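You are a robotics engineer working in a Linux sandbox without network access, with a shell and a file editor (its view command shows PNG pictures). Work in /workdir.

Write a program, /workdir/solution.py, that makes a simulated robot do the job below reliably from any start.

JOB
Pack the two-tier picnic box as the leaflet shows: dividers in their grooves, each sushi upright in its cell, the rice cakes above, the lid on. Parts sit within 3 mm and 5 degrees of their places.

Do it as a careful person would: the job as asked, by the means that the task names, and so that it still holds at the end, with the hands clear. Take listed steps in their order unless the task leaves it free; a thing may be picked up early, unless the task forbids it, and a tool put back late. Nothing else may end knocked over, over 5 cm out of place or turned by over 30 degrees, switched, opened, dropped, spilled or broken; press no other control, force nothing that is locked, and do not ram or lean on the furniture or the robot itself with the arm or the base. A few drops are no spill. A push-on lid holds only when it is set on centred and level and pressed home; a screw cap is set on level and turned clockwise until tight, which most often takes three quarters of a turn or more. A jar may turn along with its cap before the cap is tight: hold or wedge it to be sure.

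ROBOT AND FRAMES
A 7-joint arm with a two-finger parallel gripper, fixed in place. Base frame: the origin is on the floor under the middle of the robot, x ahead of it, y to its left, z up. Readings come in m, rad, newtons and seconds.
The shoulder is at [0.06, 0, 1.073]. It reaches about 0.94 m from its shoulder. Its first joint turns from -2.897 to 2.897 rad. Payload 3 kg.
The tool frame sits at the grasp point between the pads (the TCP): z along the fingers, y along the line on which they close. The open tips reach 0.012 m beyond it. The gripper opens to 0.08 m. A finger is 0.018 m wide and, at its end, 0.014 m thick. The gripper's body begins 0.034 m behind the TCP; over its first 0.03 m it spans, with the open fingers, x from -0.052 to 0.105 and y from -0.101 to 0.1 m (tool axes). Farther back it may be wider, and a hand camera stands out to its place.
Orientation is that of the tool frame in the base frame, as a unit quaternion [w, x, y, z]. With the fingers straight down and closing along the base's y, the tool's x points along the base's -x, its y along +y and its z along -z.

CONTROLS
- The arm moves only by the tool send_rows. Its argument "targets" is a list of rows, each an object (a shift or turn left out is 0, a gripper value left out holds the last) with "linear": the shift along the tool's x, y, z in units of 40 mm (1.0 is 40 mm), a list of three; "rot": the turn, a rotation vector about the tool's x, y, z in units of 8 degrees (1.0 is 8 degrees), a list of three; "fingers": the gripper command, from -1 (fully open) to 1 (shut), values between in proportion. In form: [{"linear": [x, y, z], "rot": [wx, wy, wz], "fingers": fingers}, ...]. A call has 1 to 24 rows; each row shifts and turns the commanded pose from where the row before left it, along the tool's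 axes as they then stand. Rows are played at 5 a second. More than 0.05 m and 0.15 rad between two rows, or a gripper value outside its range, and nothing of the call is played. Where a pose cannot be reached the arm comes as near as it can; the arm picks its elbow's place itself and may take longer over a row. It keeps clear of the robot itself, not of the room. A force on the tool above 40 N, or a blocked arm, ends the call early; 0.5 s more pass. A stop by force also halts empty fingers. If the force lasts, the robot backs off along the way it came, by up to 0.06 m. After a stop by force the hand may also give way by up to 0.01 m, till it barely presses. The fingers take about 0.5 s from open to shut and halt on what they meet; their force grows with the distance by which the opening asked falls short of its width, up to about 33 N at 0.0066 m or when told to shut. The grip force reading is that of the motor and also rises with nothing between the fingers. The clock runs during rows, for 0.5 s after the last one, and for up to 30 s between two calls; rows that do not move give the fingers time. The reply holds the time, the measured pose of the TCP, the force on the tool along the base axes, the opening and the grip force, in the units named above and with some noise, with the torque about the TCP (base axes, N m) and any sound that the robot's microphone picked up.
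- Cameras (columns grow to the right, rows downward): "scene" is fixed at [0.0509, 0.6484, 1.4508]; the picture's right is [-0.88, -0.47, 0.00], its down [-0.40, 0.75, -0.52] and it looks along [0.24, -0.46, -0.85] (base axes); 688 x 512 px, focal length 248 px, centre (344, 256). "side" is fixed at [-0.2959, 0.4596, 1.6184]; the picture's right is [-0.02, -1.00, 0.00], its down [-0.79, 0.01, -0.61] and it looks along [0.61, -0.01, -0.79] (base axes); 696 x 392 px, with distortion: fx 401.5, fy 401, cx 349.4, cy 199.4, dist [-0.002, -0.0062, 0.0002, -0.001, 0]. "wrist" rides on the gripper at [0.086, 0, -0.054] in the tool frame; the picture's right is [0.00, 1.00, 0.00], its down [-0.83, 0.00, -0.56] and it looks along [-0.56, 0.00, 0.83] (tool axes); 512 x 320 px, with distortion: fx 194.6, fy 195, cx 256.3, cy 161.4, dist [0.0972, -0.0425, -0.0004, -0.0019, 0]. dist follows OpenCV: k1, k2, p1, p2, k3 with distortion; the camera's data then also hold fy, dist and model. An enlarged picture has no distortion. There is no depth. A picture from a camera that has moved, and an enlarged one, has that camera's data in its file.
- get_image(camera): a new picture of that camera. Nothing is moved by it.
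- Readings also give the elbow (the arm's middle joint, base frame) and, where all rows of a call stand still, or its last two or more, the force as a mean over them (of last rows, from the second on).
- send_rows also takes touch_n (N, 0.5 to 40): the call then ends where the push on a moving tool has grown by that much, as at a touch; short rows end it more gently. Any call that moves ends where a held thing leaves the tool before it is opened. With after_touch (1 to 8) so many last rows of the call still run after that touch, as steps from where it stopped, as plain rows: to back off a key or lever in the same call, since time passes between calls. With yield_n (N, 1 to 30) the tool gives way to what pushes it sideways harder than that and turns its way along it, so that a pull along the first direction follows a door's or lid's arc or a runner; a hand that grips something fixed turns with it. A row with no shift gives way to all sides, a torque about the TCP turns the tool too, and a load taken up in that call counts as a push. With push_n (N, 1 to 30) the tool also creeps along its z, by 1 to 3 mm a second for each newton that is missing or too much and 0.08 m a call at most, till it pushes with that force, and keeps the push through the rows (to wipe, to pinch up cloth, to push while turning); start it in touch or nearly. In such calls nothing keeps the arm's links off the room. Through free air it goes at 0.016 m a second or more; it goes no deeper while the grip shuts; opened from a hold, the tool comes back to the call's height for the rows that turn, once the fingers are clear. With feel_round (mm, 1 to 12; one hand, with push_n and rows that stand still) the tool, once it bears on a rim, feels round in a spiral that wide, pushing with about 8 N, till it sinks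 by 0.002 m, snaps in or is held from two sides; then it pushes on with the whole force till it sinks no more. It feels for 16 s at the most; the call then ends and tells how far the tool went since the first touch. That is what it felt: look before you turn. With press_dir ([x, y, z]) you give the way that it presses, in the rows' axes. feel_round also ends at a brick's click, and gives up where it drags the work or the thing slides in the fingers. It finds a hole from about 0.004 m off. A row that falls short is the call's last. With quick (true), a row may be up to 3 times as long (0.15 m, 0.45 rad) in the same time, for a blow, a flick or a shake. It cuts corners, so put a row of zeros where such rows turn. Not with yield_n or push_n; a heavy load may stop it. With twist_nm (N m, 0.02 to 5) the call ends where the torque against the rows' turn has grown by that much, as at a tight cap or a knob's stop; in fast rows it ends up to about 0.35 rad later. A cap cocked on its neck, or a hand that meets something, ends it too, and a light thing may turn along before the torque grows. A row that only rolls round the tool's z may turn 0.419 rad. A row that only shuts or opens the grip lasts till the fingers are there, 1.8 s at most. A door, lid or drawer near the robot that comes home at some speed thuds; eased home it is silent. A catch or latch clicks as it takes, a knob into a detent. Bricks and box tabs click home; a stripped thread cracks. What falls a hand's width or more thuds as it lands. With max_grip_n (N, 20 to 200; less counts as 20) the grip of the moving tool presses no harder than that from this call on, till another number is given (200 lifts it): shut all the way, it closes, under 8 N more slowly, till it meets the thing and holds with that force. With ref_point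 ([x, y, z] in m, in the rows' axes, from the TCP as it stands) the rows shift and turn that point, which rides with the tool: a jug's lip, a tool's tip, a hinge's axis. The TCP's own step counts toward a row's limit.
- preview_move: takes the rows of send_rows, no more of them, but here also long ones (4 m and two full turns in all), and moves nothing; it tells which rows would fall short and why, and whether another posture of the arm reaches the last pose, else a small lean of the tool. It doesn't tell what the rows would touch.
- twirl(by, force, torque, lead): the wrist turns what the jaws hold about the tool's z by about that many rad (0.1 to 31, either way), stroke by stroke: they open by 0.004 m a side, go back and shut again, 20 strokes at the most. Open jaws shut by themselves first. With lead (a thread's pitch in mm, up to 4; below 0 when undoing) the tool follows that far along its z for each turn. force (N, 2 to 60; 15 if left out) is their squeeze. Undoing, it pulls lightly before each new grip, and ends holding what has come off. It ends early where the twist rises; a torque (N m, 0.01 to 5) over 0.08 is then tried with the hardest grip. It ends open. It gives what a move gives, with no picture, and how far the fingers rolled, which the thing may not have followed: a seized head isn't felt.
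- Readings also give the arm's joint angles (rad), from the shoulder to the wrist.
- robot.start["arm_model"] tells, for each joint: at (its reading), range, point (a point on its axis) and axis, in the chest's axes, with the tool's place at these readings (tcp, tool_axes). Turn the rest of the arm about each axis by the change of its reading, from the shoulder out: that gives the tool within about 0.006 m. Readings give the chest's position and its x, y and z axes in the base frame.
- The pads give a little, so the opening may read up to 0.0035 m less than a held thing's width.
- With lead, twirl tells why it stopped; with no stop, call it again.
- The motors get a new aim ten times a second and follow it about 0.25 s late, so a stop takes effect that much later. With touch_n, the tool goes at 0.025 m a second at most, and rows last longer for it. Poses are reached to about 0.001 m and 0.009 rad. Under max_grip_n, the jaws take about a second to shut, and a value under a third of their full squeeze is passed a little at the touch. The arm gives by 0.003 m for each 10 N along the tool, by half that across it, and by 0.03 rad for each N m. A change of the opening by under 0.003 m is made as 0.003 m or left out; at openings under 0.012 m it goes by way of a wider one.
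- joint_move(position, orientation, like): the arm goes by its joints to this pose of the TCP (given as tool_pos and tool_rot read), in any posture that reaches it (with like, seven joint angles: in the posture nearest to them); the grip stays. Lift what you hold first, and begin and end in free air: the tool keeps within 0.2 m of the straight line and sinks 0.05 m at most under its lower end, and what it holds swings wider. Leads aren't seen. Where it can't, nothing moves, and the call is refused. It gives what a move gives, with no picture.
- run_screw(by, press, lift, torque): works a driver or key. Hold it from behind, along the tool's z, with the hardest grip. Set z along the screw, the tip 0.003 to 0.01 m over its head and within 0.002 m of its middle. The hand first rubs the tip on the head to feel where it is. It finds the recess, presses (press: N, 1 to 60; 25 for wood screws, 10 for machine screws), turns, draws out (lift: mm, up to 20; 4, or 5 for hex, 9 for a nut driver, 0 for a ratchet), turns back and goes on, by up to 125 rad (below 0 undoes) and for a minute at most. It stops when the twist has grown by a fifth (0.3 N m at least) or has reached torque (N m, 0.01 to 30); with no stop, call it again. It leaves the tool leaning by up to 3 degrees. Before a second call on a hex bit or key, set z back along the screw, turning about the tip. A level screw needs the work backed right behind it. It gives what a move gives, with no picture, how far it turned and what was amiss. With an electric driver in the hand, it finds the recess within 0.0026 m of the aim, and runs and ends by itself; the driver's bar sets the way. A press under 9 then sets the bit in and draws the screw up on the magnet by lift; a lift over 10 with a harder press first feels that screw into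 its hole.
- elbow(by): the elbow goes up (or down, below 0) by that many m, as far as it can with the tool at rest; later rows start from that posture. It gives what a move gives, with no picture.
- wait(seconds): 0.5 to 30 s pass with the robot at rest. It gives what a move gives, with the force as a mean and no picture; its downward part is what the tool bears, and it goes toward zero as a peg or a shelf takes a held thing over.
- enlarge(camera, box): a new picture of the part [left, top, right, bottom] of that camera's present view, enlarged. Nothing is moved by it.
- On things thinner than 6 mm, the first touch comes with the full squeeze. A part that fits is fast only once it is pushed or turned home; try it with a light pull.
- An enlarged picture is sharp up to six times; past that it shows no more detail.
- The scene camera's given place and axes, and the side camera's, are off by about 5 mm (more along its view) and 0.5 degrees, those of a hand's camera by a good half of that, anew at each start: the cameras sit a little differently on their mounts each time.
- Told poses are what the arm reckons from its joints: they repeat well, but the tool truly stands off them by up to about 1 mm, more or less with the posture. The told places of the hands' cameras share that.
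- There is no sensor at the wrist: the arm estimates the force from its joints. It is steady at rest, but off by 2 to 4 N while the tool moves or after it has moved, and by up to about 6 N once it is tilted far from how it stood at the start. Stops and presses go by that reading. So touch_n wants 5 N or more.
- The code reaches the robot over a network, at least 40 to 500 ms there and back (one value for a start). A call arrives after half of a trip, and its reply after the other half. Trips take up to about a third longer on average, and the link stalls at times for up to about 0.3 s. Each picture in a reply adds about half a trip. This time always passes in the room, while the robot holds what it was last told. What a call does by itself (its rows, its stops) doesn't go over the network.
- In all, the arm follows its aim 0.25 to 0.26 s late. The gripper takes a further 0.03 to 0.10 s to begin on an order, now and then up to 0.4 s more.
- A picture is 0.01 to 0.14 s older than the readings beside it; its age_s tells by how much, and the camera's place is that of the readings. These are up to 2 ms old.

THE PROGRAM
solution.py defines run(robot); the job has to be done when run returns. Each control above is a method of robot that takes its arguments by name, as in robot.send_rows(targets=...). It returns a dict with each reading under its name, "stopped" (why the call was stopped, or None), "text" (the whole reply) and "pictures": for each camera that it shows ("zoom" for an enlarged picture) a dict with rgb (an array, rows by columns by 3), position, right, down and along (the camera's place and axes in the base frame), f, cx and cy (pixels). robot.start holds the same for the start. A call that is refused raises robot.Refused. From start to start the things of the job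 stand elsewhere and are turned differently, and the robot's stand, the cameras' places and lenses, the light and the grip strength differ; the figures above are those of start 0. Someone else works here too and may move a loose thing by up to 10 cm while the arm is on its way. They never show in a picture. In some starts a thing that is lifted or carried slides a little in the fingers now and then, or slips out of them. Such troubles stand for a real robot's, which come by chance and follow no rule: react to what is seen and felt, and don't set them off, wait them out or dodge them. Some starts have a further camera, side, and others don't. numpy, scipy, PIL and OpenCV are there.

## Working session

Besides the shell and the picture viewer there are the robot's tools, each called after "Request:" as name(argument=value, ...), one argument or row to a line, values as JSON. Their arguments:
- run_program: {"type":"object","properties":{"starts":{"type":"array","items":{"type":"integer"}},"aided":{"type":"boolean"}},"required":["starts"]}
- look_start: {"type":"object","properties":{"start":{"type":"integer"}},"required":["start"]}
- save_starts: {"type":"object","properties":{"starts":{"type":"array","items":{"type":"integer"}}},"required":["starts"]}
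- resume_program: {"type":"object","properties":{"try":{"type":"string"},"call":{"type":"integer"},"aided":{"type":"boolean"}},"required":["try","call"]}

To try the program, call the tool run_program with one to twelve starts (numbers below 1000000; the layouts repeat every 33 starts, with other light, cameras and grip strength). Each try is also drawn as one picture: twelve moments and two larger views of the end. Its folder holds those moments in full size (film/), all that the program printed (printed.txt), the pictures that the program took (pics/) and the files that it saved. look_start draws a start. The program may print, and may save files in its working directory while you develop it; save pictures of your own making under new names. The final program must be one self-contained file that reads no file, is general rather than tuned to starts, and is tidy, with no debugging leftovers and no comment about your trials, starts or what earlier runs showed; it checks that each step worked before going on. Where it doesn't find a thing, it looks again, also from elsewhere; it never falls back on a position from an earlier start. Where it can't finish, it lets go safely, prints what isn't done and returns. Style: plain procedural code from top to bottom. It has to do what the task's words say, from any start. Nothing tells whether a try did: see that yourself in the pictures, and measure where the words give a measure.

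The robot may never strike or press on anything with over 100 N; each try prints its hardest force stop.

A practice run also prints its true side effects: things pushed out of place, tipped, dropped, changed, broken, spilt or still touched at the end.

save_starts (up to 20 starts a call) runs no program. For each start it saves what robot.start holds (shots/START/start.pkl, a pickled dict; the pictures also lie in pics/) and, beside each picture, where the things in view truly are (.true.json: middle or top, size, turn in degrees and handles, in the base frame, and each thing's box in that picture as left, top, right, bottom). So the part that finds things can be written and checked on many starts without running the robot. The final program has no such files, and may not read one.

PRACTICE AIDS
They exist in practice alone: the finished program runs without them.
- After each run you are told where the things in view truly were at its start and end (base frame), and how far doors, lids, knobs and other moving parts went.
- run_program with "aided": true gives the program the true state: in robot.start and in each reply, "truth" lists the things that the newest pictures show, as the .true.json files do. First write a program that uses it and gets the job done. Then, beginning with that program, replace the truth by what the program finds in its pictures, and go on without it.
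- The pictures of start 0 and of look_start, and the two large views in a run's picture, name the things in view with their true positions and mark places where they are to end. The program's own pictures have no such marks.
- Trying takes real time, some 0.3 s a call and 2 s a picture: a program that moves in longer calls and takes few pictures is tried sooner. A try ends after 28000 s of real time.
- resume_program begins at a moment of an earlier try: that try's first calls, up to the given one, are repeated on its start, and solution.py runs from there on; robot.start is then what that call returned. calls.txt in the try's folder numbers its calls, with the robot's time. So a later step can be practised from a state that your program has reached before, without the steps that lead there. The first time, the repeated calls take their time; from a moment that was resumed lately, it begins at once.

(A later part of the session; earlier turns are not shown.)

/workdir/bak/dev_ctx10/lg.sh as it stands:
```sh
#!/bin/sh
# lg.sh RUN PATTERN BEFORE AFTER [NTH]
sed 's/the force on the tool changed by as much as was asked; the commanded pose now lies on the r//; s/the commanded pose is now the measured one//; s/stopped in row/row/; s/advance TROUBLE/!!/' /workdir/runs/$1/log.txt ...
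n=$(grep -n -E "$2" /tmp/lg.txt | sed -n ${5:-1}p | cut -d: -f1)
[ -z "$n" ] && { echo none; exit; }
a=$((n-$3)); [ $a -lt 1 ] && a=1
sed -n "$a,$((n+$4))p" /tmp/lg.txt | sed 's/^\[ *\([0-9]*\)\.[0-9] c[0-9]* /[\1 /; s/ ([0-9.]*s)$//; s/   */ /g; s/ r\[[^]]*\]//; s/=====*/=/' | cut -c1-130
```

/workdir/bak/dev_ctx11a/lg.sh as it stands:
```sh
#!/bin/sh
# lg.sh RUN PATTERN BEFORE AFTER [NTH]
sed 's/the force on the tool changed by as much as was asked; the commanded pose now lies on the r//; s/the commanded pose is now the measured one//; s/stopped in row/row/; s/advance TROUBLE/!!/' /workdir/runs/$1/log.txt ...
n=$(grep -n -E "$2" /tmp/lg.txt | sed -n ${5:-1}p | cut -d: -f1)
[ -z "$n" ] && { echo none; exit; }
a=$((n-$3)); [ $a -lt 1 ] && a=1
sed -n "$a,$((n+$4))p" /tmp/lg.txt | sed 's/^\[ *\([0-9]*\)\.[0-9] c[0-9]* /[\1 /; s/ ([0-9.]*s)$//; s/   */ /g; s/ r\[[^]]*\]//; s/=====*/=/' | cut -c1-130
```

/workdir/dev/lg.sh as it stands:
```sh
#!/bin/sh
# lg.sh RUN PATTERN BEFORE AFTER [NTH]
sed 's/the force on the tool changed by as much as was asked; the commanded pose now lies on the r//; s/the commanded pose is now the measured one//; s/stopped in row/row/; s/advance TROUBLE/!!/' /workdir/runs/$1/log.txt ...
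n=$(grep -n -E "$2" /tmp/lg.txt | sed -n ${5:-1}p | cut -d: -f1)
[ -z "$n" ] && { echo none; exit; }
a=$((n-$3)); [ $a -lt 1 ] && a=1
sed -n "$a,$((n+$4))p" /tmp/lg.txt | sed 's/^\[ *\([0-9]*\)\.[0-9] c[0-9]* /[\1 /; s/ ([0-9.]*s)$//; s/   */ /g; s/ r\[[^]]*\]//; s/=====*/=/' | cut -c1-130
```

Request:
run_program(
  starts=[99,105,118,133,134,135,136,137,139,140,141,142],
  aided=true,
)

```text
start 99: the program ran to its end; ended at 1001 s after 653 calls; force stops 0; side effects: none; picture: runs/050_start99/film.png
truly, at the start (base frame, m): lower tier middle [0.548, 0.477, 0.767], turned -45.0 degrees; upper tier middle [0.839, 0.324, 0.765], turned -132.0 degrees; picnic box lid middle [0.431, 0.695, 0.754], turned -51.0 degrees; long notched divider middle [0.463, 0.392, 0.756], turned -45.0 degrees; long notched divider middle [0.443, 0.372, 0.756], turned -45.0 degrees; short notched divider middle [0.423, 0.352, 0.756], turned -45.0 degrees; short notched divider middle [0.403, 0.332, 0.756], turned -45.0 degrees; plain divider middle [0.383, 0.312, 0.756], turned -45.0 degrees; salmon sushi middle [0.247, 0.744, 0.754], turned 139.0 degrees; salmon sushi middle [0.062, 0.641, 0.754], turned 1.0 degrees; tuna sushi middle [0.163, 0.491, 0.754], turned -77.0 degrees; tuna sushi middle [0.217, 0.459, 0.754], turned -59.0 degrees; egg sushi middle [0.224, 0.537, 0.764], turned -61.0 degrees; egg sushi middle [0.284, 0.557, 0.764], turned 5.0 degrees; cucumber roll middle [0.238, 0.817, 0.753], turned -75.0 degrees; cucumber roll middle [0.121, 0.552, 0.753], turned -130.0 degrees
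truly, at the end (base frame, m): lower tier middle [0.548, 0.478, 0.767], turned -45.0 degrees; upper tier middle [0.548, 0.478, 0.814], turned 135.0 degrees; picnic box lid middle [0.548, 0.478, 0.85], turned -46.0 degrees; long notched divider middle [0.53, 0.459, 0.762], turned -45.0 degrees; long notched divider middle [0.566, 0.496, 0.762], turned -45.0 degrees; short notched divider middle [0.569, 0.456, 0.762], turned -135.0 degrees; short notched divider middle [0.527, 0.499, 0.762], turned -135.0 degrees; plain divider middle [0.548, 0.479, 0.809], turned -136.0 degrees; salmon sushi middle [0.552, 0.398, 0.764], turned -129.0 degrees; salmon sushi middle [0.542, 0.556, 0.764], turned -140.0 degrees; tuna sushi middle [0.627, 0.471, 0.764], turned -118.0 degrees; tuna sushi middle [0.469, 0.483, 0.764], turned -92.0 degrees; egg sushi middle [0.584, 0.515, 0.764], turned -26.0 degrees; egg sushi middle [0.511, 0.44, 0.764], turned -5.0 degrees; cucumber roll middle [0.589, 0.434, 0.763], turned -168.0 degrees; cucumber roll middle [0.505, 0.519, 0.763], turned -171.0 degrees

start 105: the program ran to its end; ended at 1097 s after 721 calls; force stops 0; side effects: none; picture: runs/050_start105/film.png
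truly, at the start (base frame, m): lower tier middle [0.643, 0.528, 0.767], turned 42.0 degrees; upper tier middle [0.778, 0.361, 0.765], turned -137.0 degrees; picnic box lid middle [0.456, 0.679, 0.754], turned -46.0 degrees; long notched divider middle [0.533, 0.392, 0.756], turned -45.0 degrees; long notched divider middle [0.513, 0.372, 0.756], turned -45.0 degrees; short notched divider middle [0.494, 0.352, 0.756], turned -45.0 degrees; short notched divider middle [0.474, 0.332, 0.756], turned -45.0 degrees; plain divider middle [0.454, 0.313, 0.756], turned -45.0 degrees; salmon sushi middle [0.286, 0.64, 0.764], turned -163.0 degrees; salmon sushi middle [0.199, 0.534, 0.754], turned 75.0 degrees; tuna sushi middle [0.349, 0.562, 0.764], turned -109.0 degrees; tuna sushi middle [0.402, 0.465, 0.764], turned 0.0 degrees; egg sushi middle [0.134, 0.652, 0.754], turned 31.0 degrees; egg sushi middle [0.369, 0.812, 0.754], turned -77.0 degrees; cucumber roll middle [0.357, 0.405, 0.759], turned 14.0 degrees; cucumber roll middle [0.253, 0.795, 0.753], turned 109.0 degrees
truly, at the end (base frame, m): lower tier middle [0.621, 0.508, 0.767], turned 32.0 degrees; upper tier middle [0.621, 0.509, 0.814], turned -148.0 degrees; picnic box lid middle [0.62, 0.509, 0.85], turned -148.0 degrees; long notched divider middle [0.607, 0.531, 0.762], turned 32.0 degrees; long notched divider middle [0.635, 0.487, 0.762], turned 32.0 degrees; short notched divider middle [0.595, 0.493, 0.762], turned -58.0 degrees; short notched divider middle [0.646, 0.525, 0.762], turned -58.0 degrees; plain divider middle [0.621, 0.509, 0.809], turned -58.0 degrees; salmon sushi middle [0.542, 0.52, 0.764], turned 118.0 degrees; salmon sushi middle [0.7, 0.496, 0.764], turned 44.0 degrees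; tuna sushi middle [0.599, 0.432, 0.764], turned -36.0 degrees; tuna sushi middle [0.643, 0.584, 0.764], turned -88.0 degrees; egg sushi middle [0.648, 0.465, 0.764], turned -93.0 degrees; egg sushi middle [0.592, 0.551, 0.764], turned -8.0 degrees; cucumber roll middle [0.672, 0.54, 0.763], turned -155.0 degrees; cucumber roll middle [0.57, 0.476, 0.763], turned 77.0 degrees

start 118: the program ran to its end; ended at 1079 s after 735 calls; force stops 0; side effects: none; picture: runs/050_start118/film.png
truly, at the start (base frame, m): lower tier middle [0.619, 0.521, 0.767], turned 136.0 degrees; upper tier middle [0.801, 0.329, 0.765], turned 47.0 degrees; picnic box lid middle [0.439, 0.719, 0.754], turned -126.0 degrees; long notched divider middle [0.533, 0.392, 0.756], turned -45.0 degrees; long notched divider middle [0.513, 0.372, 0.756], turned -45.0 degrees; short notched divider middle [0.494, 0.352, 0.756], turned -45.0 degrees; short notched divider middle [0.474, 0.332, 0.756], turned -45.0 degrees; plain divider middle [0.454, 0.312, 0.756], turned -45.0 degrees; salmon sushi middle [0.387, 0.385, 0.758], turned 40.0 degrees; salmon sushi middle [0.199, 0.532, 0.754], turned -134.0 degrees; tuna sushi middle [0.319, 0.401, 0.754], turned -34.0 degrees; tuna sushi middle [0.372, 0.55, 0.764], turned 145.0 degrees; egg sushi middle [0.147, 0.576, 0.754], turned 107.0 degrees; egg sushi middle [0.301, 0.497, 0.764], turned -109.0 degrees; cucumber roll middle [0.392, 0.461, 0.763], turned -47.0 degrees; cucumber roll middle [0.139, 0.656, 0.753], turned 177.0 degrees
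truly, at the end (base frame, m): lower tier middle [0.592, 0.508, 0.767], turned 136.0 degrees; upper tier middle [0.591, 0.508, 0.814], turned 135.0 degrees; picnic box lid middle [0.591, 0.508, 0.85], turned 135.0 degrees; long notched divider middle [0.574, 0.49, 0.762], turned -45.0 degrees; long notched divider middle [0.61, 0.527, 0.762], turned -45.0 degrees; short notched divider middle [0.613, 0.487, 0.762], turned -134.0 degrees; short notched divider middle [0.57, 0.53, 0.762], turned -134.0 degrees; plain divider middle [0.592, 0.508, 0.809], turned -135.0 degrees; salmon sushi middle [0.585, 0.587, 0.764], turned 166.0 degrees; salmon sushi middle [0.597, 0.429, 0.764], turned -71.0 degrees; tuna sushi middle [0.512, 0.514, 0.764], turned -54.0 degrees; tuna sushi middle [0.671, 0.503, 0.764], turned 121.0 degrees; egg sushi middle [0.628, 0.545, 0.764], turned 107.0 degrees; egg sushi middle [0.555, 0.471, 0.764], turned -125.0 degrees; cucumber roll middle [0.548, 0.55, 0.763], turned -53.0 degrees; cucumber roll middle [0.633, 0.466, 0.763], turned 132.0 degrees
Trying again: the egg piece is not where it was.
Trying again: the pink piece is not in the fingers.

start 133: the program ran to its end; ended at 1021 s after 687 calls; force stops 0; side effects: none; picture: runs/050_start133/film.png
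truly, at the start (base frame, m): lower tier middle [0.548, 0.336, 0.767], turned -45.0 degrees; upper tier middle [0.775, 0.144, 0.765], turned -36.0 degrees; picnic box lid middle [0.39, 0.513, 0.754], turned -45.0 degrees; long notched divider middle [0.463, 0.25, 0.756], turned -45.0 degrees; long notched divider middle [0.443, 0.23, 0.756], turned -45.0 degrees; short notched divider middle [0.423, 0.211, 0.756], turned -45.0 degrees; short notched divider middle [0.403, 0.191, 0.756], turned -45.0 degrees; plain divider middle [0.383, 0.171, 0.756], turned -45.0 degrees; salmon sushi middle [0.279, 0.244, 0.754], turned -139.0 degrees; salmon sushi middle [0.134, 0.621, 0.754], turned -92.0 degrees; tuna sushi middle [0.083, 0.433, 0.754], turned 29.0 degrees; tuna sushi middle [0.236, 0.482, 0.764], turned 151.0 degrees; egg sushi middle [0.06, 0.545, 0.754], turned -128.0 degrees; egg sushi middle [0.325, 0.29, 0.764], turned 148.0 degrees; cucumber roll middle [0.243, 0.655, 0.753], turned 113.0 degrees; cucumber roll middle [0.145, 0.407, 0.759], turned -17.0 degrees
truly, at the end (base frame, m): lower tier middle [0.549, 0.335, 0.767], turned -45.0 degrees; upper tier middle [0.55, 0.335, 0.814], turned -45.0 degrees; picnic box lid middle [0.551, 0.334, 0.85], turned -45.0 degrees; long notched divider middle [0.531, 0.317, 0.762], turned -45.0 degrees; long notched divider middle [0.567, 0.353, 0.762], turned -45.0 degrees; short notched divider middle [0.57, 0.314, 0.762], turned 45.0 degrees; short notched divider middle [0.528, 0.356, 0.762], turned 45.0 degrees; plain divider middle [0.55, 0.335, 0.809], turned 45.0 degrees; salmon sushi middle [0.543, 0.413, 0.764], turned -88.0 degrees; salmon sushi middle [0.554, 0.255, 0.764], turned -9.0 degrees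; tuna sushi middle [0.469, 0.341, 0.764], turned -16.0 degrees; tuna sushi middle [0.629, 0.329, 0.764], turned 125.0 degrees; egg sushi middle [0.512, 0.298, 0.764], turned -175.0 degrees; egg sushi middle [0.586, 0.371, 0.764], turned 50.0 degrees; cucumber roll middle [0.59, 0.292, 0.763], turned 68.0 degrees; cucumber roll middle [0.506, 0.378, 0.763], turned -68.0 degrees
Trying again: the egg piece is not where it was.
Trying again: the egg piece is not where it was.

start 134: the program ran to its end; ended at 1099 s after 727 calls; force stops 0; side effects: none; picture: runs/050_start134/film.png
truly, at the start (base frame, m): lower tier middle [0.664, 0.496, 0.767], turned -46.0 degrees; upper tier middle [0.866, 0.295, 0.765], turned 41.0 degrees; picnic box lid middle [0.469, 0.657, 0.754], turned -33.0 degrees; long notched divider middle [0.569, 0.356, 0.756], turned -45.0 degrees; long notched divider middle [0.549, 0.336, 0.756], turned -45.0 degrees; short notched divider middle [0.529, 0.317, 0.756], turned -45.0 degrees; short notched divider middle [0.509, 0.297, 0.756], turned -45.0 degrees; plain divider middle [0.489, 0.277, 0.756], turned -45.0 degrees; salmon sushi middle [0.221, 0.541, 0.758], turned 75.0 degrees; salmon sushi middle [0.432, 0.474, 0.764], turned -161.0 degrees; tuna sushi middle [0.175, 0.617, 0.754], turned 145.0 degrees; tuna sushi middle [0.635, 0.351, 0.756], turned 79.0 degrees; egg sushi middle [0.321, 0.398, 0.754], turned -116.0 degrees; egg sushi middle [0.399, 0.413, 0.764], turned 165.0 degrees; cucumber roll middle [0.234, 0.76, 0.753], turned -53.0 degrees; cucumber roll middle [0.345, 0.515, 0.763], turned -36.0 degrees
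truly, at the end (base frame, m): lower tier middle [0.637, 0.485, 0.767], turned -36.0 degrees; upper tier middle [0.638, 0.486, 0.814], turned 144.0 degrees; picnic box lid middle [0.638, 0.484, 0.85], turned -36.0 degrees; long notched divider middle [0.622, 0.464, 0.762], turned -36.0 degrees; long notched divider middle [0.652, 0.507, 0.762], turned -36.0 degrees; short notched divider middle [0.661, 0.468, 0.762], turned 53.0 degrees; short notched divider middle [0.612, 0.503, 0.762], turned 54.0 degrees; plain divider middle [0.638, 0.486, 0.809], turned 54.0 degrees; salmon sushi middle [0.619, 0.563, 0.764], turned -59.0 degrees; salmon sushi middle [0.654, 0.409, 0.764], turned -37.0 degrees; tuna sushi middle [0.558, 0.479, 0.764], turned 133.0 degrees; tuna sushi middle [0.716, 0.492, 0.764], turned 27.0 degrees; egg sushi middle [0.667, 0.526, 0.764], turned 80.0 degrees; egg sushi middle [0.607, 0.443, 0.764], turned -123.0 degrees; cucumber roll middle [0.686, 0.45, 0.763], turned -97.0 degrees; cucumber roll middle [0.588, 0.52, 0.763], turned -53.0 degrees
Trying again: the cucumber piece is not where it was.
Trying again: the cucumber piece is not where it was.

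start 135: the program ran to its end; ended at 1320 s after 733 calls; force stops 0; side effects: none; picture: runs/050_start135/film.png
truly, at the start (base frame, m): lower tier middle [0.644, 0.361, 0.767], turned -150.0 degrees; upper tier middle [0.863, 0.152, 0.765], turned 71.0 degrees; picnic box lid middle [0.453, 0.594, 0.754], turned -43.0 degrees; long notched divider middle [0.498, 0.286, 0.756], turned -45.0 degrees; long notched divider middle [0.478, 0.266, 0.756], turned -45.0 degrees; short notched divider middle [0.458, 0.246, 0.756], turned -45.0 degrees; short notched divider middle [0.438, 0.226, 0.756], turned -45.0 degrees; plain divider middle [0.419, 0.206, 0.756], turned -45.0 degrees; salmon sushi middle [0.225, 0.448, 0.764], turned 69.0 degrees; salmon sushi middle [0.143, 0.431, 0.754], turned -42.0 degrees; tuna sushi middle [0.276, 0.664, 0.754], turned 76.0 degrees; tuna sushi middle [0.344, 0.392, 0.764], turned 136.0 degrees; egg sushi middle [0.109, 0.521, 0.754], turned 50.0 degrees; egg sushi middle [0.306, 0.304, 0.754], turned -118.0 degrees; cucumber roll middle [0.173, 0.588, 0.753], turned -148.0 degrees; cucumber roll middle [0.195, 0.364, 0.753], turned 92.0 degrees
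truly, at the end (base frame, m): lower tier middle [0.644, 0.361, 0.767], turned -150.0 degrees; upper tier middle [0.643, 0.361, 0.814], turned 30.0 degrees; picnic box lid middle [0.643, 0.361, 0.85], turned -150.0 degrees; long notched divider middle [0.658, 0.339, 0.762], turned 30.0 degrees; long notched divider middle [0.632, 0.384, 0.762], turned 30.0 degrees; short notched divider middle [0.67, 0.376, 0.762], turned 120.0 degrees; short notched divider middle [0.618, 0.346, 0.762], turned 120.0 degrees; plain divider middle [0.643, 0.361, 0.809], turned 120.0 degrees; salmon sushi middle [0.722, 0.346, 0.764], turned 43.0 degrees; salmon sushi middle [0.566, 0.377, 0.764], turned -85.0 degrees; tuna sushi middle [0.671, 0.436, 0.764], turned -82.0 degrees; tuna sushi middle [0.618, 0.285, 0.764], turned 6.0 degrees; egg sushi middle [0.67, 0.316, 0.764], turned -29.0 degrees; egg sushi middle [0.618, 0.407, 0.764], turned 152.0 degrees; cucumber roll middle [0.696, 0.391, 0.763], turned 166.0 degrees; cucumber roll middle [0.592, 0.331, 0.763], turned 73.0 degrees
Trying again: the tuna piece is not where it was.
Trying again: the tuna piece is not where it was.

start 136: the program ran to its end; ended at 1221 s after 664 calls; force stops 0; side effects: none; picture: runs/050_start136/film.png
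truly, at the start (base frame, m): lower tier middle [0.537, 0.396, 0.767], turned 111.0 degrees; upper tier middle [0.712, 0.209, 0.765], turned 133.0 degrees; picnic box lid middle [0.381, 0.572, 0.754], turned -144.0 degrees; long notched divider middle [0.427, 0.286, 0.756], turned -45.0 degrees; long notched divider middle [0.407, 0.266, 0.756], turned -45.0 degrees; short notched divider middle [0.388, 0.246, 0.756], turned -45.0 degrees; short notched divider middle [0.368, 0.226, 0.756], turned -45.0 degrees; plain divider middle [0.348, 0.206, 0.756], turned -45.0 degrees; salmon sushi middle [0.038, 0.601, 0.754], turned -16.0 degrees; salmon sushi middle [0.195, 0.403, 0.764], turned -112.0 degrees; tuna sushi middle [0.151, 0.37, 0.754], turned 127.0 degrees; tuna sushi middle [0.114, 0.677, 0.754], turned -51.0 degrees; egg sushi middle [0.309, 0.361, 0.764], turned 26.0 degrees; egg sushi middle [0.254, 0.649, 0.754], turned 83.0 degrees; cucumber roll middle [0.206, 0.304, 0.753], turned 156.0 degrees; cucumber roll middle [0.137, 0.445, 0.763], turned 63.0 degrees
truly, at the end (base frame, m): lower tier middle [0.538, 0.396, 0.767], turned 111.0 degrees; upper tier middle [0.539, 0.397, 0.814], turned 111.0 degrees; picnic box lid middle [0.54, 0.397, 0.85], turned -69.0 degrees; long notched divider middle [0.514, 0.387, 0.762], turned -69.0 degrees; long notched divider middle [0.563, 0.406, 0.762], turned -69.0 degrees; short notched divider middle [0.549, 0.368, 0.762], turned 21.0 degrees; short notched divider middle [0.528, 0.424, 0.762], turned 21.0 degrees; plain divider middle [0.539, 0.398, 0.809], turned 21.0 degrees; salmon sushi middle [0.51, 0.322, 0.764], turned 147.0 degrees; salmon sushi middle [0.565, 0.471, 0.764], turned -73.0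 degrees; tuna sushi middle [0.469, 0.433, 0.764], turned 86.0 degrees; tuna sushi middle [0.608, 0.359, 0.764], turned -81.0 degrees; egg sushi middle [0.586, 0.415, 0.764], turned 53.0 degrees; egg sushi middle [0.49, 0.377, 0.764], turned 50.0 degrees; cucumber roll middle [0.516, 0.452, 0.763], turned -152.0 degrees; cucumber roll middle [0.559, 0.34, 0.763], turned 14.0 degrees
Trying again: the tuna piece is not where it was.
Trying again: the tuna piece is not where it was.

start 137: the program ran to its end; ended at 1164 s after 689 calls; force stops 0; side effects: none; picture: runs/050_start137/film.png
truly, at the start (base frame, m): lower tier middle [0.568, 0.377, 0.767], turned -140.0 degrees; upper tier middle [0.835, 0.193, 0.765], turned 69.0 degrees; picnic box lid middle [0.364, 0.567, 0.754], turned -41.0 degrees; long notched divider middle [0.427, 0.286, 0.756], turned -45.0 degrees; long notched divider middle [0.407, 0.266, 0.756], turned -45.0 degrees; short notched divider middle [0.387, 0.246, 0.756], turned -45.0 degrees; short notched divider middle [0.368, 0.226, 0.756], turned -45.0 degrees; plain divider middle [0.348, 0.206, 0.756], turned -45.0 degrees; salmon sushi middle [0.068, 0.699, 0.754], turned -22.0 degrees; salmon sushi middle [0.233, 0.361, 0.764], turned 120.0 degrees; tuna sushi middle [0.23, 0.462, 0.764], turned -79.0 degrees; tuna sushi middle [0.49, 0.487, 0.756], turned -41.0 degrees; egg sushi middle [0.145, 0.381, 0.754], turned -106.0 degrees; egg sushi middle [0.038, 0.637, 0.754], turned 148.0 degrees; cucumber roll middle [0.161, 0.501, 0.763], turned 163.0 degrees; cucumber roll middle [0.12, 0.454, 0.763], turned -83.0 degrees
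truly, at the end (base frame, m): lower tier middle [0.568, 0.377, 0.767], turned -140.0 degrees; upper tier middle [0.568, 0.376, 0.814], turned 39.0 degrees; picnic box lid middle [0.568, 0.376, 0.85], turned -141.0 degrees; long notched divider middle [0.552, 0.397, 0.762], turned -140.0 degrees; long notched divider middle [0.585, 0.357, 0.762], turned -140.0 degrees; short notched divider middle [0.546, 0.358, 0.762], turned -50.0 degrees; short notched divider middle [0.592, 0.396, 0.762], turned -50.0 degrees; plain divider middle [0.569, 0.376, 0.809], turned -51.0 degrees; salmon sushi middle [0.489, 0.38, 0.764], turned -78.0 degrees; salmon sushi middle [0.647, 0.374, 0.764], turned 116.0 degrees; tuna sushi middle [0.581, 0.455, 0.764], turned -35.0 degrees; tuna sushi middle [0.556, 0.298, 0.764], turned -99.0 degrees; egg sushi middle [0.6, 0.337, 0.764], turned 149.0 degrees; egg sushi middle [0.534, 0.417, 0.764], turned 144.0 degrees; cucumber roll middle [0.521, 0.339, 0.763], turned 123.0 degrees; cucumber roll middle [0.614, 0.414, 0.763], turned -95.0 degrees
Trying again: the tuna piece is not where it was.
Trying again: the tuna piece is not where it was.
Trying again: the tuna piece is not where it was.

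start 139: the program ran to its end; ended at 1072 s after 671 calls; force stops 0; side effects: none; picture: runs/050_start139/film.png
truly, at the start (base frame, m): lower tier middle [0.654, 0.442, 0.767], turned -45.0 degrees; upper tier middle [0.82, 0.311, 0.765], turned -136.0 degrees; picnic box lid middle [0.484, 0.636, 0.754], turned -36.0 degrees; long notched divider middle [0.569, 0.356, 0.756], turned -45.0 degrees; long notched divider middle [0.549, 0.337, 0.756], turned -45.0 degrees; short notched divider middle [0.529, 0.317, 0.756], turned -45.0 degrees; short notched divider middle [0.509, 0.297, 0.756], turned -45.0 degrees; plain divider middle [0.489, 0.277, 0.756], turned -45.0 degrees; salmon sushi middle [0.385, 0.34, 0.754], turned 30.0 degrees; salmon sushi middle [0.45, 0.44, 0.764], turned 137.0 degrees; tuna sushi middle [0.334, 0.576, 0.764], turned -54.0 degrees; tuna sushi middle [0.26, 0.462, 0.754], turned -111.0 degrees; egg sushi middle [0.281, 0.624, 0.764], turned 103.0 degrees; egg sushi middle [0.225, 0.647, 0.754], turned -136.0 degrees; cucumber roll middle [0.377, 0.762, 0.753], turned -94.0 degrees; cucumber roll middle [0.304, 0.746, 0.753], turned 0.0 degrees
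truly, at the end (base frame, m): lower tier middle [0.654, 0.442, 0.767], turned -45.0 degrees; upper tier middle [0.654, 0.441, 0.814], turned -45.0 degrees; picnic box lid middle [0.653, 0.441, 0.85], turned -45.0 degrees; long notched divider middle [0.636, 0.424, 0.762], turned -45.0 degrees; long notched divider middle [0.673, 0.461, 0.762], turned -45.0 degrees; short notched divider middle [0.676, 0.421, 0.762], turned 45.0 degrees; short notched divider middle [0.633, 0.464, 0.762], turned 45.0 degrees; plain divider middle [0.655, 0.442, 0.809], turned 45.0 degrees; salmon sushi middle [0.648, 0.521, 0.764], turned 81.0 degrees; salmon sushi middle [0.659, 0.363, 0.764], turned -107.0 degrees; tuna sushi middle [0.734, 0.437, 0.764], turned -84.0 degrees; tuna sushi middle [0.576, 0.447, 0.764], turned -132.0 degrees; egg sushi middle [0.691, 0.478, 0.764], turned 98.0 degrees; egg sushi middle [0.618, 0.405, 0.764], turned 179.0 degrees; cucumber roll middle [0.698, 0.4, 0.763], turned -163.0 degrees; cucumber roll middle [0.611, 0.484, 0.763], turned -73.0 degrees
Trying again: the tuna piece is not where it was.
Trying again: the tuna piece is not where it was.

start 140: the program ran to its end; ended at 973 s after 680 calls; force stops 0; side effects: none; picture: runs/050_start140/film.png
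truly, at the start (base frame, m): lower tier middle [0.689, 0.407, 0.767], turned -45.0 degrees; upper tier middle [0.908, 0.241, 0.765], turned 147.0 degrees; picnic box lid middle [0.569, 0.59, 0.754], turned 48.0 degrees; long notched divider middle [0.604, 0.321, 0.756], turned -45.0 degrees; long notched divider middle [0.584, 0.301, 0.756], turned -45.0 degrees; short notched divider middle [0.564, 0.281, 0.756], turned -45.0 degrees; short notched divider middle [0.544, 0.262, 0.756], turned -45.0 degrees; plain divider middle [0.525, 0.242, 0.756], turned -45.0 degrees; salmon sushi middle [0.514, 0.751, 0.754], turned 93.0 degrees; salmon sushi middle [0.386, 0.557, 0.764], turned -159.0 degrees; tuna sushi middle [0.215, 0.583, 0.754], turned 6.0 degrees; tuna sushi middle [0.482, 0.377, 0.764], turned 49.0 degrees; egg sushi middle [0.514, 0.424, 0.764], turned -165.0 degrees; egg sushi middle [0.413, 0.414, 0.764], turned 25.0 degrees; cucumber roll middle [0.399, 0.327, 0.753], turned 61.0 degrees; cucumber roll middle [0.302, 0.571, 0.763], turned -76.0 degrees
truly, at the end (base frame, m): lower tier middle [0.69, 0.407, 0.767], turned -45.0 degrees; upper tier middle [0.691, 0.407, 0.814], turned 135.0 degrees; picnic box lid middle [0.691, 0.408, 0.85], turned -45.0 degrees; long notched divider middle [0.671, 0.389, 0.762], turned -45.0 degrees; long notched divider middle [0.708, 0.425, 0.762], turned -45.0 degrees; short notched divider middle [0.711, 0.386, 0.762], turned 45.0 degrees; short notched divider middle [0.669, 0.428, 0.762], turned 45.0 degrees; plain divider middle [0.691, 0.407, 0.809], turned 45.0 degrees; salmon sushi middle [0.695, 0.328, 0.764], turned 144.0 degrees; salmon sushi middle [0.684, 0.486, 0.764], turned -81.0 degrees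; tuna sushi middle [0.611, 0.413, 0.764], turned 108.0 degrees; egg sushi middle [0.652, 0.37, 0.764], turned -98.0 degrees; egg sushi middle [0.726, 0.443, 0.764], turned -69.0 degrees; cucumber roll middle [0.648, 0.449, 0.763], turned 56.0 degrees; cucumber roll middle [0.732, 0.364, 0.763], turned -113.0 degrees; plum roll middle [0.691, 0.406, 0.763], turned -126.0 degrees

start 141: the program ran to its end; ended at 1038 s after 677 calls; force stops 0; side effects: none; picture: runs/050_start141/film.png
truly, at the start (base frame, m): lower tier middle [0.583, 0.3, 0.767], turned -45.0 degrees; upper tier middle [0.793, 0.154, 0.765], turned -44.0 degrees; picnic box lid middle [0.417, 0.488, 0.754], turned -47.0 degrees; long notched divider middle [0.498, 0.215, 0.756], turned -45.0 degrees; long notched divider middle [0.478, 0.195, 0.756], turned -45.0 degrees; short notched divider middle [0.458, 0.175, 0.756], turned -45.0 degrees; short notched divider middle [0.438, 0.155, 0.756], turned -45.0 degrees; plain divider middle [0.419, 0.136, 0.756], turned -45.0 degrees; salmon sushi middle [0.307, 0.598, 0.754], turned 50.0 degrees; salmon sushi middle [0.144, 0.537, 0.754], turned -29.0 degrees; tuna sushi middle [0.388, 0.33, 0.764], turned -78.0 degrees; tuna sushi middle [0.204, 0.318, 0.754], turned 44.0 degrees; egg sushi middle [0.248, 0.481, 0.764], turned -165.0 degrees; egg sushi middle [0.286, 0.229, 0.754], turned -164.0 degrees; cucumber roll middle [0.3, 0.416, 0.763], turned 30.0 degrees; cucumber roll middle [0.134, 0.38, 0.753], turned 104.0 degrees
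truly, at the end (base frame, m): lower tier middle [0.584, 0.301, 0.767], turned -45.0 degrees; upper tier middle [0.585, 0.301, 0.814], turned -45.0 degrees; picnic box lid middle [0.585, 0.299, 0.85], turned -45.0 degrees; long notched divider middle [0.565, 0.282, 0.762], turned -45.0 degrees; long notched divider middle [0.602, 0.319, 0.762], turned -45.0 degrees; short notched divider middle [0.605, 0.28, 0.762], turned 45.0 degrees; short notched divider middle [0.563, 0.322, 0.762], turned 45.0 degrees; plain divider middle [0.585, 0.301, 0.809], turned 45.0 degrees; salmon sushi middle [0.589, 0.221, 0.764], turned 149.0 degrees; salmon sushi middle [0.578, 0.378, 0.764], turned 174.0 degrees; tuna sushi middle [0.663, 0.296, 0.764], turned -105.0 degrees; tuna sushi middle [0.505, 0.306, 0.764], turned 28.0 degrees; egg sushi middle [0.546, 0.263, 0.764], turned 10.0 degrees; egg sushi middle [0.619, 0.337, 0.764], turned 47.0 degrees; cucumber roll middle [0.626, 0.258, 0.763], turned -7.0 degrees; cucumber roll middle [0.541, 0.342, 0.763], turned 59.0 degrees
Trying again: the tuna piece is not where it was.

start 142: the program ran to its end; ended at 983 s after 660 calls; force stops 0; side effects: none; picture: runs/050_start142/film.png
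truly, at the start (base frame, m): lower tier middle [0.587, 0.386, 0.767], turned 134.0 degrees; upper tier middle [0.805, 0.201, 0.765], turned -53.0 degrees; picnic box lid middle [0.417, 0.559, 0.754], turned -47.0 degrees; long notched divider middle [0.498, 0.286, 0.756], turned -45.0 degrees; long notched divider middle [0.478, 0.266, 0.756], turned -45.0 degrees; short notched divider middle [0.458, 0.246, 0.756], turned -45.0 degrees; short notched divider middle [0.438, 0.226, 0.756], turned -45.0 degrees; plain divider middle [0.419, 0.206, 0.756], turned -45.0 degrees; salmon sushi middle [0.385, 0.344, 0.764], turned 50.0 degrees; salmon sushi middle [0.318, 0.686, 0.754], turned 109.0 degrees; tuna sushi middle [0.327, 0.281, 0.754], turned 166.0 degrees; tuna sushi middle [0.072, 0.541, 0.754], turned 116.0 degrees; egg sushi middle [0.379, 0.421, 0.764], turned -59.0 degrees; egg sushi middle [0.161, 0.42, 0.754], turned -110.0 degrees; cucumber roll middle [0.153, 0.571, 0.753], turned 2.0 degrees; cucumber roll middle [0.254, 0.433, 0.763], turned -44.0 degrees
truly, at the end (base frame, m): lower tier middle [0.587, 0.386, 0.767], turned 134.0 degrees; upper tier middle [0.588, 0.387, 0.814], turned -46.0 degrees; picnic box lid middle [0.588, 0.386, 0.85], turned -47.0 degrees; long notched divider middle [0.568, 0.369, 0.762], turned -47.0 degrees; long notched divider middle [0.606, 0.405, 0.762], turned -47.0 degrees; short notched divider middle [0.608, 0.365, 0.762], turned 43.0 degrees; short notched divider middle [0.567, 0.409, 0.762], turned 44.0 degrees; plain divider middle [0.588, 0.387, 0.809], turned 44.0 degrees; salmon sushi middle [0.583, 0.465, 0.764], turned 115.0 degrees; salmon sushi middle [0.591, 0.306, 0.764], turned -158.0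 degrees; tuna sushi middle [0.508, 0.394, 0.764], turned 84.0 degrees; tuna sushi middle [0.666, 0.378, 0.764], turned 74.0 degrees; egg sushi middle [0.55, 0.35, 0.764], turned 131.0 degrees; egg sushi middle [0.625, 0.421, 0.764], turned 91.0 degrees; cucumber roll middle [0.628, 0.343, 0.763], turned -49.0 degrees; cucumber roll middle [0.546, 0.43, 0.763], turned -66.0 degrees
```

```bash
cd /workdir; cat dev/sm.py | head -50
```

```text
# sm.py [-q] RUN... : one line per placing (-q: only lines with events)
import sys,re
quiet='-q' in sys.argv
def flush(out):
    if not quiet or re.search('!!|restage|square|POSTURE|SHORT|STOP|SOUND|Trace',out): print(re.sub(r'\s+',' ',out).replace('[ ','[').replace('the ','').replace(' piece',''))
for run in [a for a in sys.argv[1:] if a!='-q']:
    print('##',run); out=''
    for l in open(f'/workdir/runs/{run}/log.txt'):
        b=l[l.index(']')+1:].strip() if l.startswith('[') else l.strip(); s=''; at=(re.search(r'c\d+ p\d+',l) or [''])[0]
        if b.startswith('pack ='): flush(out); out=at+' '+b.split("'")[1]
        elif b.startswith('plan ->') and not quiet: s='|'+re.sub(r' at .*worldlean','/',b[8:]).split('(')[0].replace('lean ','').replace('/ ','/') if out.count('|')<3 else ''
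        elif b.startswith('fit check_grip') and not quiet: s='g'+re.search(r'share (\S+)',b).group(1)[1:]
        elif b.startswith('unmoved -> False'): s='MOVED'
        elif b.startswith('EXP INJECT'): s='INJ'
        elif b.startswith('EXP'): s=b
        elif b.startswith('drag ['): s='drag'
        elif b.startswith('seek ->'): s='<'+at.split()[1]+' '+b[8:b.rindex('(')].strip()+'>'
        elif b.startswith('landed -> True'): s='landed'
        elif b.startswith('easiest_grip -> None'): s='nogrip'
        elif b.startswith(('fit_food','fit_freely')) and float(b.split()[3])<0.55: s='bad'+b.split()[3][1:]
        elif b.startswith(('restage','square_up','put_away','tip_over','push_up','lay_flat','nudge','give_up','POSTURE joint','SHORT')) and 'TROUBLE' not in b: s=b[:30]
        elif b.startswith('STOP') and 'touch' not in b and 'left the tool' not in b: s=b[:70]
        elif b.startswith('let_go') and not quiet: s='let'+re.search(r'\[.*?\]',b).group(0)
        elif b.startswith('inspect ->') and not quiet: s='=>'+b[11:b.rindex(' ',0,b.index(' y')-2)]+'] '+b.split('share')[1].split()[0][1:]
        elif b.startswith('advance TROUBLE'): s='!!'+at.split()[0]+b[15:]+';'
        elif 'Traceback' in b or 'Error' in b or b.startswith('END'): s='!! '+b
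        if s: out+=' '+s
    flush(out)
```

```bash
cd /workdir; cat > dev/fin.py <<'EOF'
# fin.py RUN... : true offsets (mm) of the parts from their places, from the truth last seen
import sys,pickle,numpy as np,glob
CELL=dict(tuna=[(-60,-52),(60,52)],salmon=[(-60,52),(60,-52)],plum=[(0,0)],cucumber=[(-60,0),(60,0)],egg=[(0,52),(0,-52)],pink=[(-45,37),(-45,-37),(45,37),(45,-37)],green=[(45,37),(45,-37),(-45,37),(-45,-37)],long=[(0,26),(0,-26)],short=[(30,0),(-30,0)],plain=[(0,0)],upper=[(0,0)],lid=[(0,0)])
for run in sys.argv[1:]:
    R=pickle.load(open(f'{run}/recs.pkl','rb'))['recs']; res={}
    for r in R:
        T=r['truth']; low=[t for t in T if 'lower' in t['name']]; up=[t for t in T if 'upper' in t['name']]
        if not low: continue
        for t in T:
            k=next((k for k in CELL if k in t['name']),None)
            if not k: continue
            h=up[0] if k in('plain','pink','green','lid') and up else low[0]
            a=np.radians(h['yaw']); d=(np.array(t['centre'])-h['centre'])*1e3; x,y=d[0]*np.cos(a)+d[1]*np.sin(a),-d[0]*np.sin(a)+d[1]*np.cos(a)
            c=min(CELL[k],key=lambda c:np.hypot(x-c[0],y-c[1])); e=np.hypot(x-c[0],y-c[1])
            if e<12 and d[2]<(52 if k in('upper','lid') else 5): res[k,c]=(e,t['tilt'])
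    out={}
    for (k,c),(e,tl) in res.items(): out.setdefault(k,[]).append(f'{e:.1f}'+(f't{tl}' if tl>1 else ''))
    print(run[-3:],'max %.1f'%max(e for e,_ in res.values()),' '.join(k[:3]+':'+','.join(v) for k,v in out.items()))
EOF
python3 dev/fin.py runs/050_*; grep -h "END" runs/050_*/log.txt | tr '\n' ' '; grep -c "drag \[" runs/050_*/log.txt | tr '\n' ' '; grep -c restage runs/050_*/log.txt | tr '\n' ' '
```

```text
105 max 1.8 lon:1.1,1.0 sho:1.2,1.1 tun:1.3,1.3 sal:0.6,0.6 cuc:0.2,0.2 egg:1.2,1.8 upp:1.0 pla:0.0 lid:1.0
118 max 2.2 lon:0.3,0.7 sho:1.2,0.6 tun:1.9,0.8 sal:0.1,2.0 cuc:0.9,2.2 egg:0.4,1.0 upp:1.0 pla:1.0 lid:0.0
133 max 1.5 lon:0.5,0.5 sho:0.3,0.3 tun:0.9,0.9 sal:1.2,1.0 cuc:0.8,1.5 egg:0.8,0.3 upp:1.0 pla:0.0 lid:1.4
134 max 2.0 lon:1.0,0.3 sho:0.8,0.7 tun:0.8,0.2 sal:0.7,1.7 cuc:0.5,0.5 egg:1.2,0.6 upp:1.4 pla:0.0 lid:2.0
135 max 1.1 lon:1.1,1.1 sho:0.0,0.0 tun:1.0,1.0 sal:1.0,0.1 cuc:0.0,0.0 egg:1.0,0.0 upp:1.0 pla:0.0 lid:0.0
136 max 1.4 lon:1.0,0.4 sho:0.8,0.2 tun:1.1,0.4 sal:0.4,1.2 cuc:0.5,0.5 egg:0.7,0.7 upp:1.4 pla:1.0 lid:1.0
137 max 1.8 lon:0.3,0.7 sho:1.1,1.0 tun:0.6,0.8 sal:1.8,1.8 cuc:1.6,1.2 egg:1.4,0.6 upp:1.0 pla:1.0 lid:0.0
139 max 1.6 lon:0.9,0.5 sho:0.8,0.8 tun:1.4,1.0 sal:0.4,0.7 cuc:0.7,1.6 egg:0.8,0.8 upp:1.0 pla:1.4 lid:1.0
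140 max 1.3 lon:0.5,0.7 sho:0.3,0.3 tun:0.4,1.2 sal:0.4,0.7 cuc:0.6,0.7 egg:1.1,1.3 upp:1.0 pla:0.0 lid:1.0
141 max 2.2 lon:0.5,0.9 sho:0.3,0.3 tun:0.7,0.7 sal:2.2,1.0 cuc:1.5,0.7 egg:1.9,1.7 upp:1.0 pla:0.0 lid:2.0
142 max 1.6 lon:1.0,1.1 sho:1.6,0.6 tun:1.0,1.0 sal:0.4,0.8 cuc:1.1,0.7 egg:1.3,0.4 upp:1.4 pla:0.0 lid:1.0
t99 max 2.1 lon:0.5,0.7 sho:0.3,0.8 tun:0.7,1.4 sal:1.2,1.8 cuc:1.5,2.1 egg:0.8,1.3 upp:0.0 pla:1.0 lid:0.0
[1096.5 c721 p210] END real 1246 cpu 45 [1079.0 c735 p213] END real 1333 cpu 47 [1021.2 c687 p205] END real 1160 cpu 43 [1098.9 c727 p206] END real 1240 cpu 43 [1320.1 c733 p226] END real 1440 cpu 61 [1220.4 c664 p201] END real 1392 cpu 50 [1164.1 c689 p204] END real 1337 cpu 50 [1071.8 c671 p194] END real 1184 cpu 42 [ 972.7 c680 p197] END real 1110 cpu 41 [1037.6 c677 p197] END real 1218 cpu 42 [ 982.5 c660 p196] END real 1122 cpu 48 [1001.0 c653 p191] END real 1148 cpu 42 runs/050_start105/log.txt:3 runs/050_start118/log.txt:2 runs/050_start133/log.txt:2 runs/050_start134/log.txt:1 runs/050_start135/log.txt:0 runs/050_start136/log.txt:0 runs/050_start137/log.txt:0 runs/050_start139/log.txt:0 runs/050_start140/log.txt:1 runs/050_start141/log.txt:0 runs/050_start142/log.txt:0 runs/050_start99/log.txt:0 runs/050_start105/log.txt:0 runs/050_start118/log.txt:0 runs/050_start133/log.txt:0 runs/050_start134/log.txt:1 runs/050_start135/log.txt:0 runs/050_start136/log.txt:0 runs/050_start137/log.txt:0 runs/050_start139/log.txt:0 runs/050_start140/log.txt:1 runs/050_start141/log.txt:0 runs/050_start142/log.txt:0 runs/050_start99/log.txt:0 
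```

View /workdir/runs/050_start137/film.png

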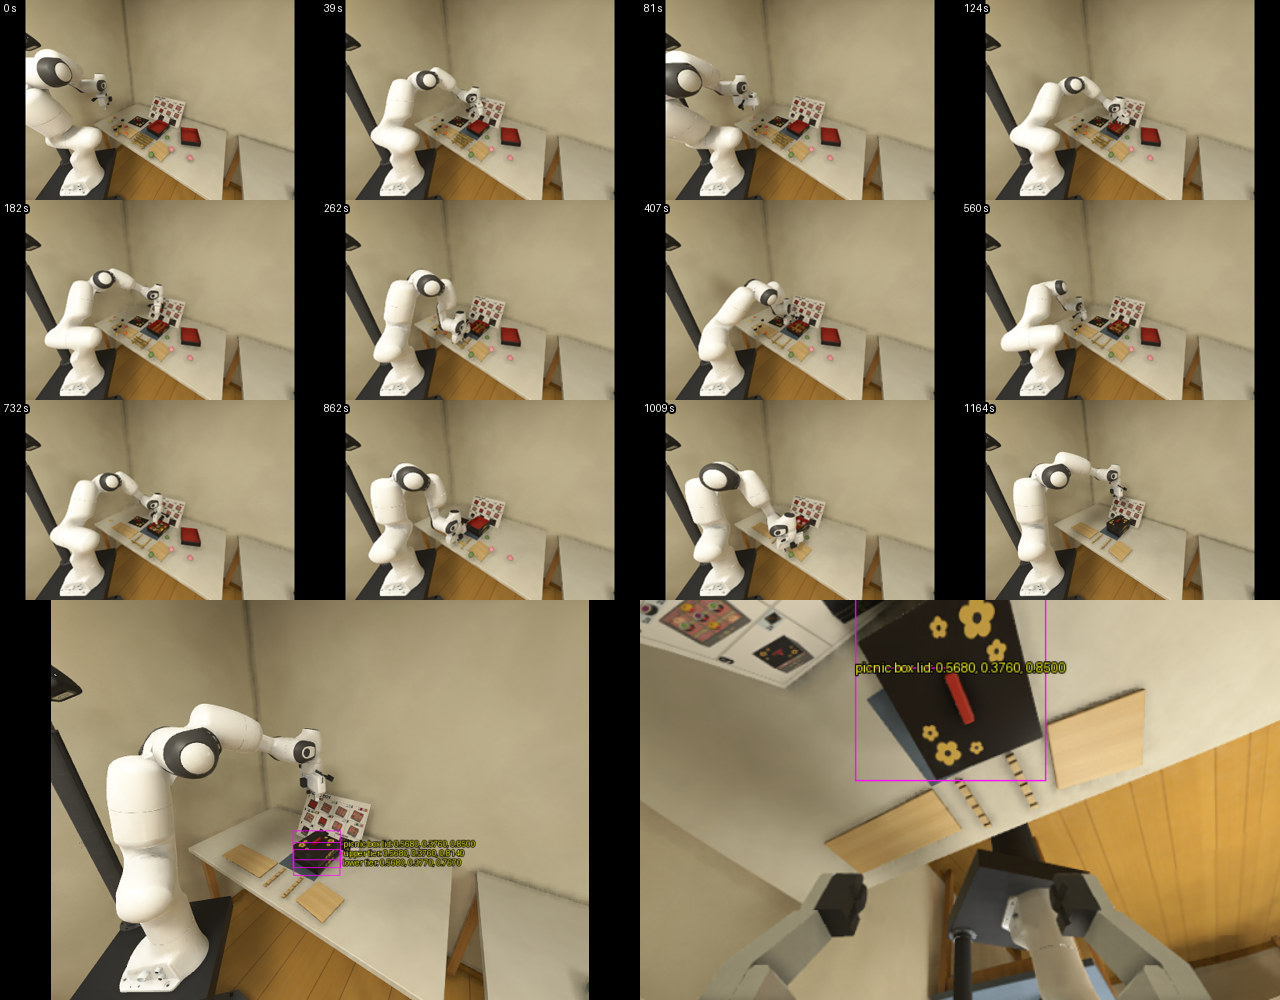

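```bash
cd /workdir; python3 dev/sm.py -q 050_start118 050_start133 050_start134 050_start135 050_start136 050_start137 050_start139 050_start140 050_start141 | grep -v -E "^c[0-9]+ p[0-9]+ lid !! END" | cut -c1-200; dev/lg.sh 050_start137 '!!' 3 16
```

```text
## 050_start118
c401 p119 egg !!c403 egg is not where it was;
c564 p163 pink !!c583 pink is not in fingers; <p173 pink t0 table z16>
## 050_start133
c223 p72 salmon POSTURE joint_move [-0.1 -0.5 
c437 p130 egg !!c445 egg is not where it was;
c445 p134 egg !!c447 egg is not where it was;
## 050_start134
c251 p74 salmon restage put_away
c403 p116 cucumber !!c405 cucumber is not where it was;
c405 p117 cucumber !!c407 cucumber is not where it was;
## 050_start135
c191 p62 tuna !!c193 tuna is not where it was;
c193 p63 tuna bad.05 !!c200 tuna is not where it was; bad.05 bad.04 bad.04 bad.04 <p91 tuna t0 table z12>
## 050_start136
c186 p63 tuna !!c195 tuna is not where it was;
c195 p67 tuna !!c197 tuna is not where it was;
## 050_start137
c193 p63 tuna bad.16 !!c199 tuna is not where it was;
c199 p66 tuna !!c208 tuna is not where it was;
c208 p70 tuna !!c210 tuna is not where it was;
## 050_start139
c148 p47 tuna !!c157 tuna is not where it was;
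c157 p51 tuna !!c159 tuna is not where it was;
## 050_start140
c247 p76 salmon restage put_away
## 050_start141
c193 p63 tuna !!c195 tuna is not where it was;
c387 p118 egg POSTURE joint_move [1.1 -0.4 
[349 p63] pack = ('tuna', 'lower', 60, 52, 8, 0)
[360 p66] fit_food -> tuna 0.16 [371.7 565.2 776.2] y119.6 t161.2 ERR[-122.9 78.6 6.9] tilt0
[360 p66] locate -> tuna 0.14 [353.5 584.7 795.8] y161.9 t173.8 
[360 p66] !! the tuna piece is not where it was
[360 p66] pack = ('tuna', 'lower', 60, 52, 8, 0)
[374 p69] fit_food -> tuna 0.91 [489.9 487. 742.4] y0.0 t0.0 ERR[-0.1 0. 0.5] tilt0
[374 p69] plan -> 5.7 lean 6 at [ 4.8 0. 21.5] worldlean 6
[374 p69] plan -> 5.7 lean 6 at [ 4.8 0. 21.5] worldlean 6
[383 p70] fit pick tuna share 0.00 d[0. 0. 0.] ERR[-0.1 30. 0.5] tilt0
[383 p70] !! the tuna piece is not where it was
[383 p70] pack = ('tuna', 'lower', 60, 52, 8, 0)
[385 p71] !! the tuna piece is not where it was
[385 p71] pack = ('tuna', 'lower', 60, 52, 8, 0)
[397 p74] fit_food -> tuna 0.93 [490.1 456.9 741.9] y0.0 t0.0 ERR[ 0.1 -0.1 -0. ] tilt0
[397 p74] plan -> 5.7 lean 6 at [ 4.8 0. 21.5] worldlean 6
[397 p74] plan -> 5.7 lean 6 at [ 4.8 0. 21.5] worldlean 6
[405 p75] fit pick tuna share 0.79 d[ 0.6 -0.3 -0. ] ERR[-0.3 0.4 -0. ] tilt0
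[405 p75] fit pick tuna share 0.81 d[ 0.1 -0. 0.3] ERR[ 0.1 -0. 0.3] tilt0
[415 p75] close_softly -> 31.3 1.2
[417 p76] fit check_grip tuna share 0.74 d[-1. 0. -0.5] ERR[-0.7 0. -0.8] tilt0
```

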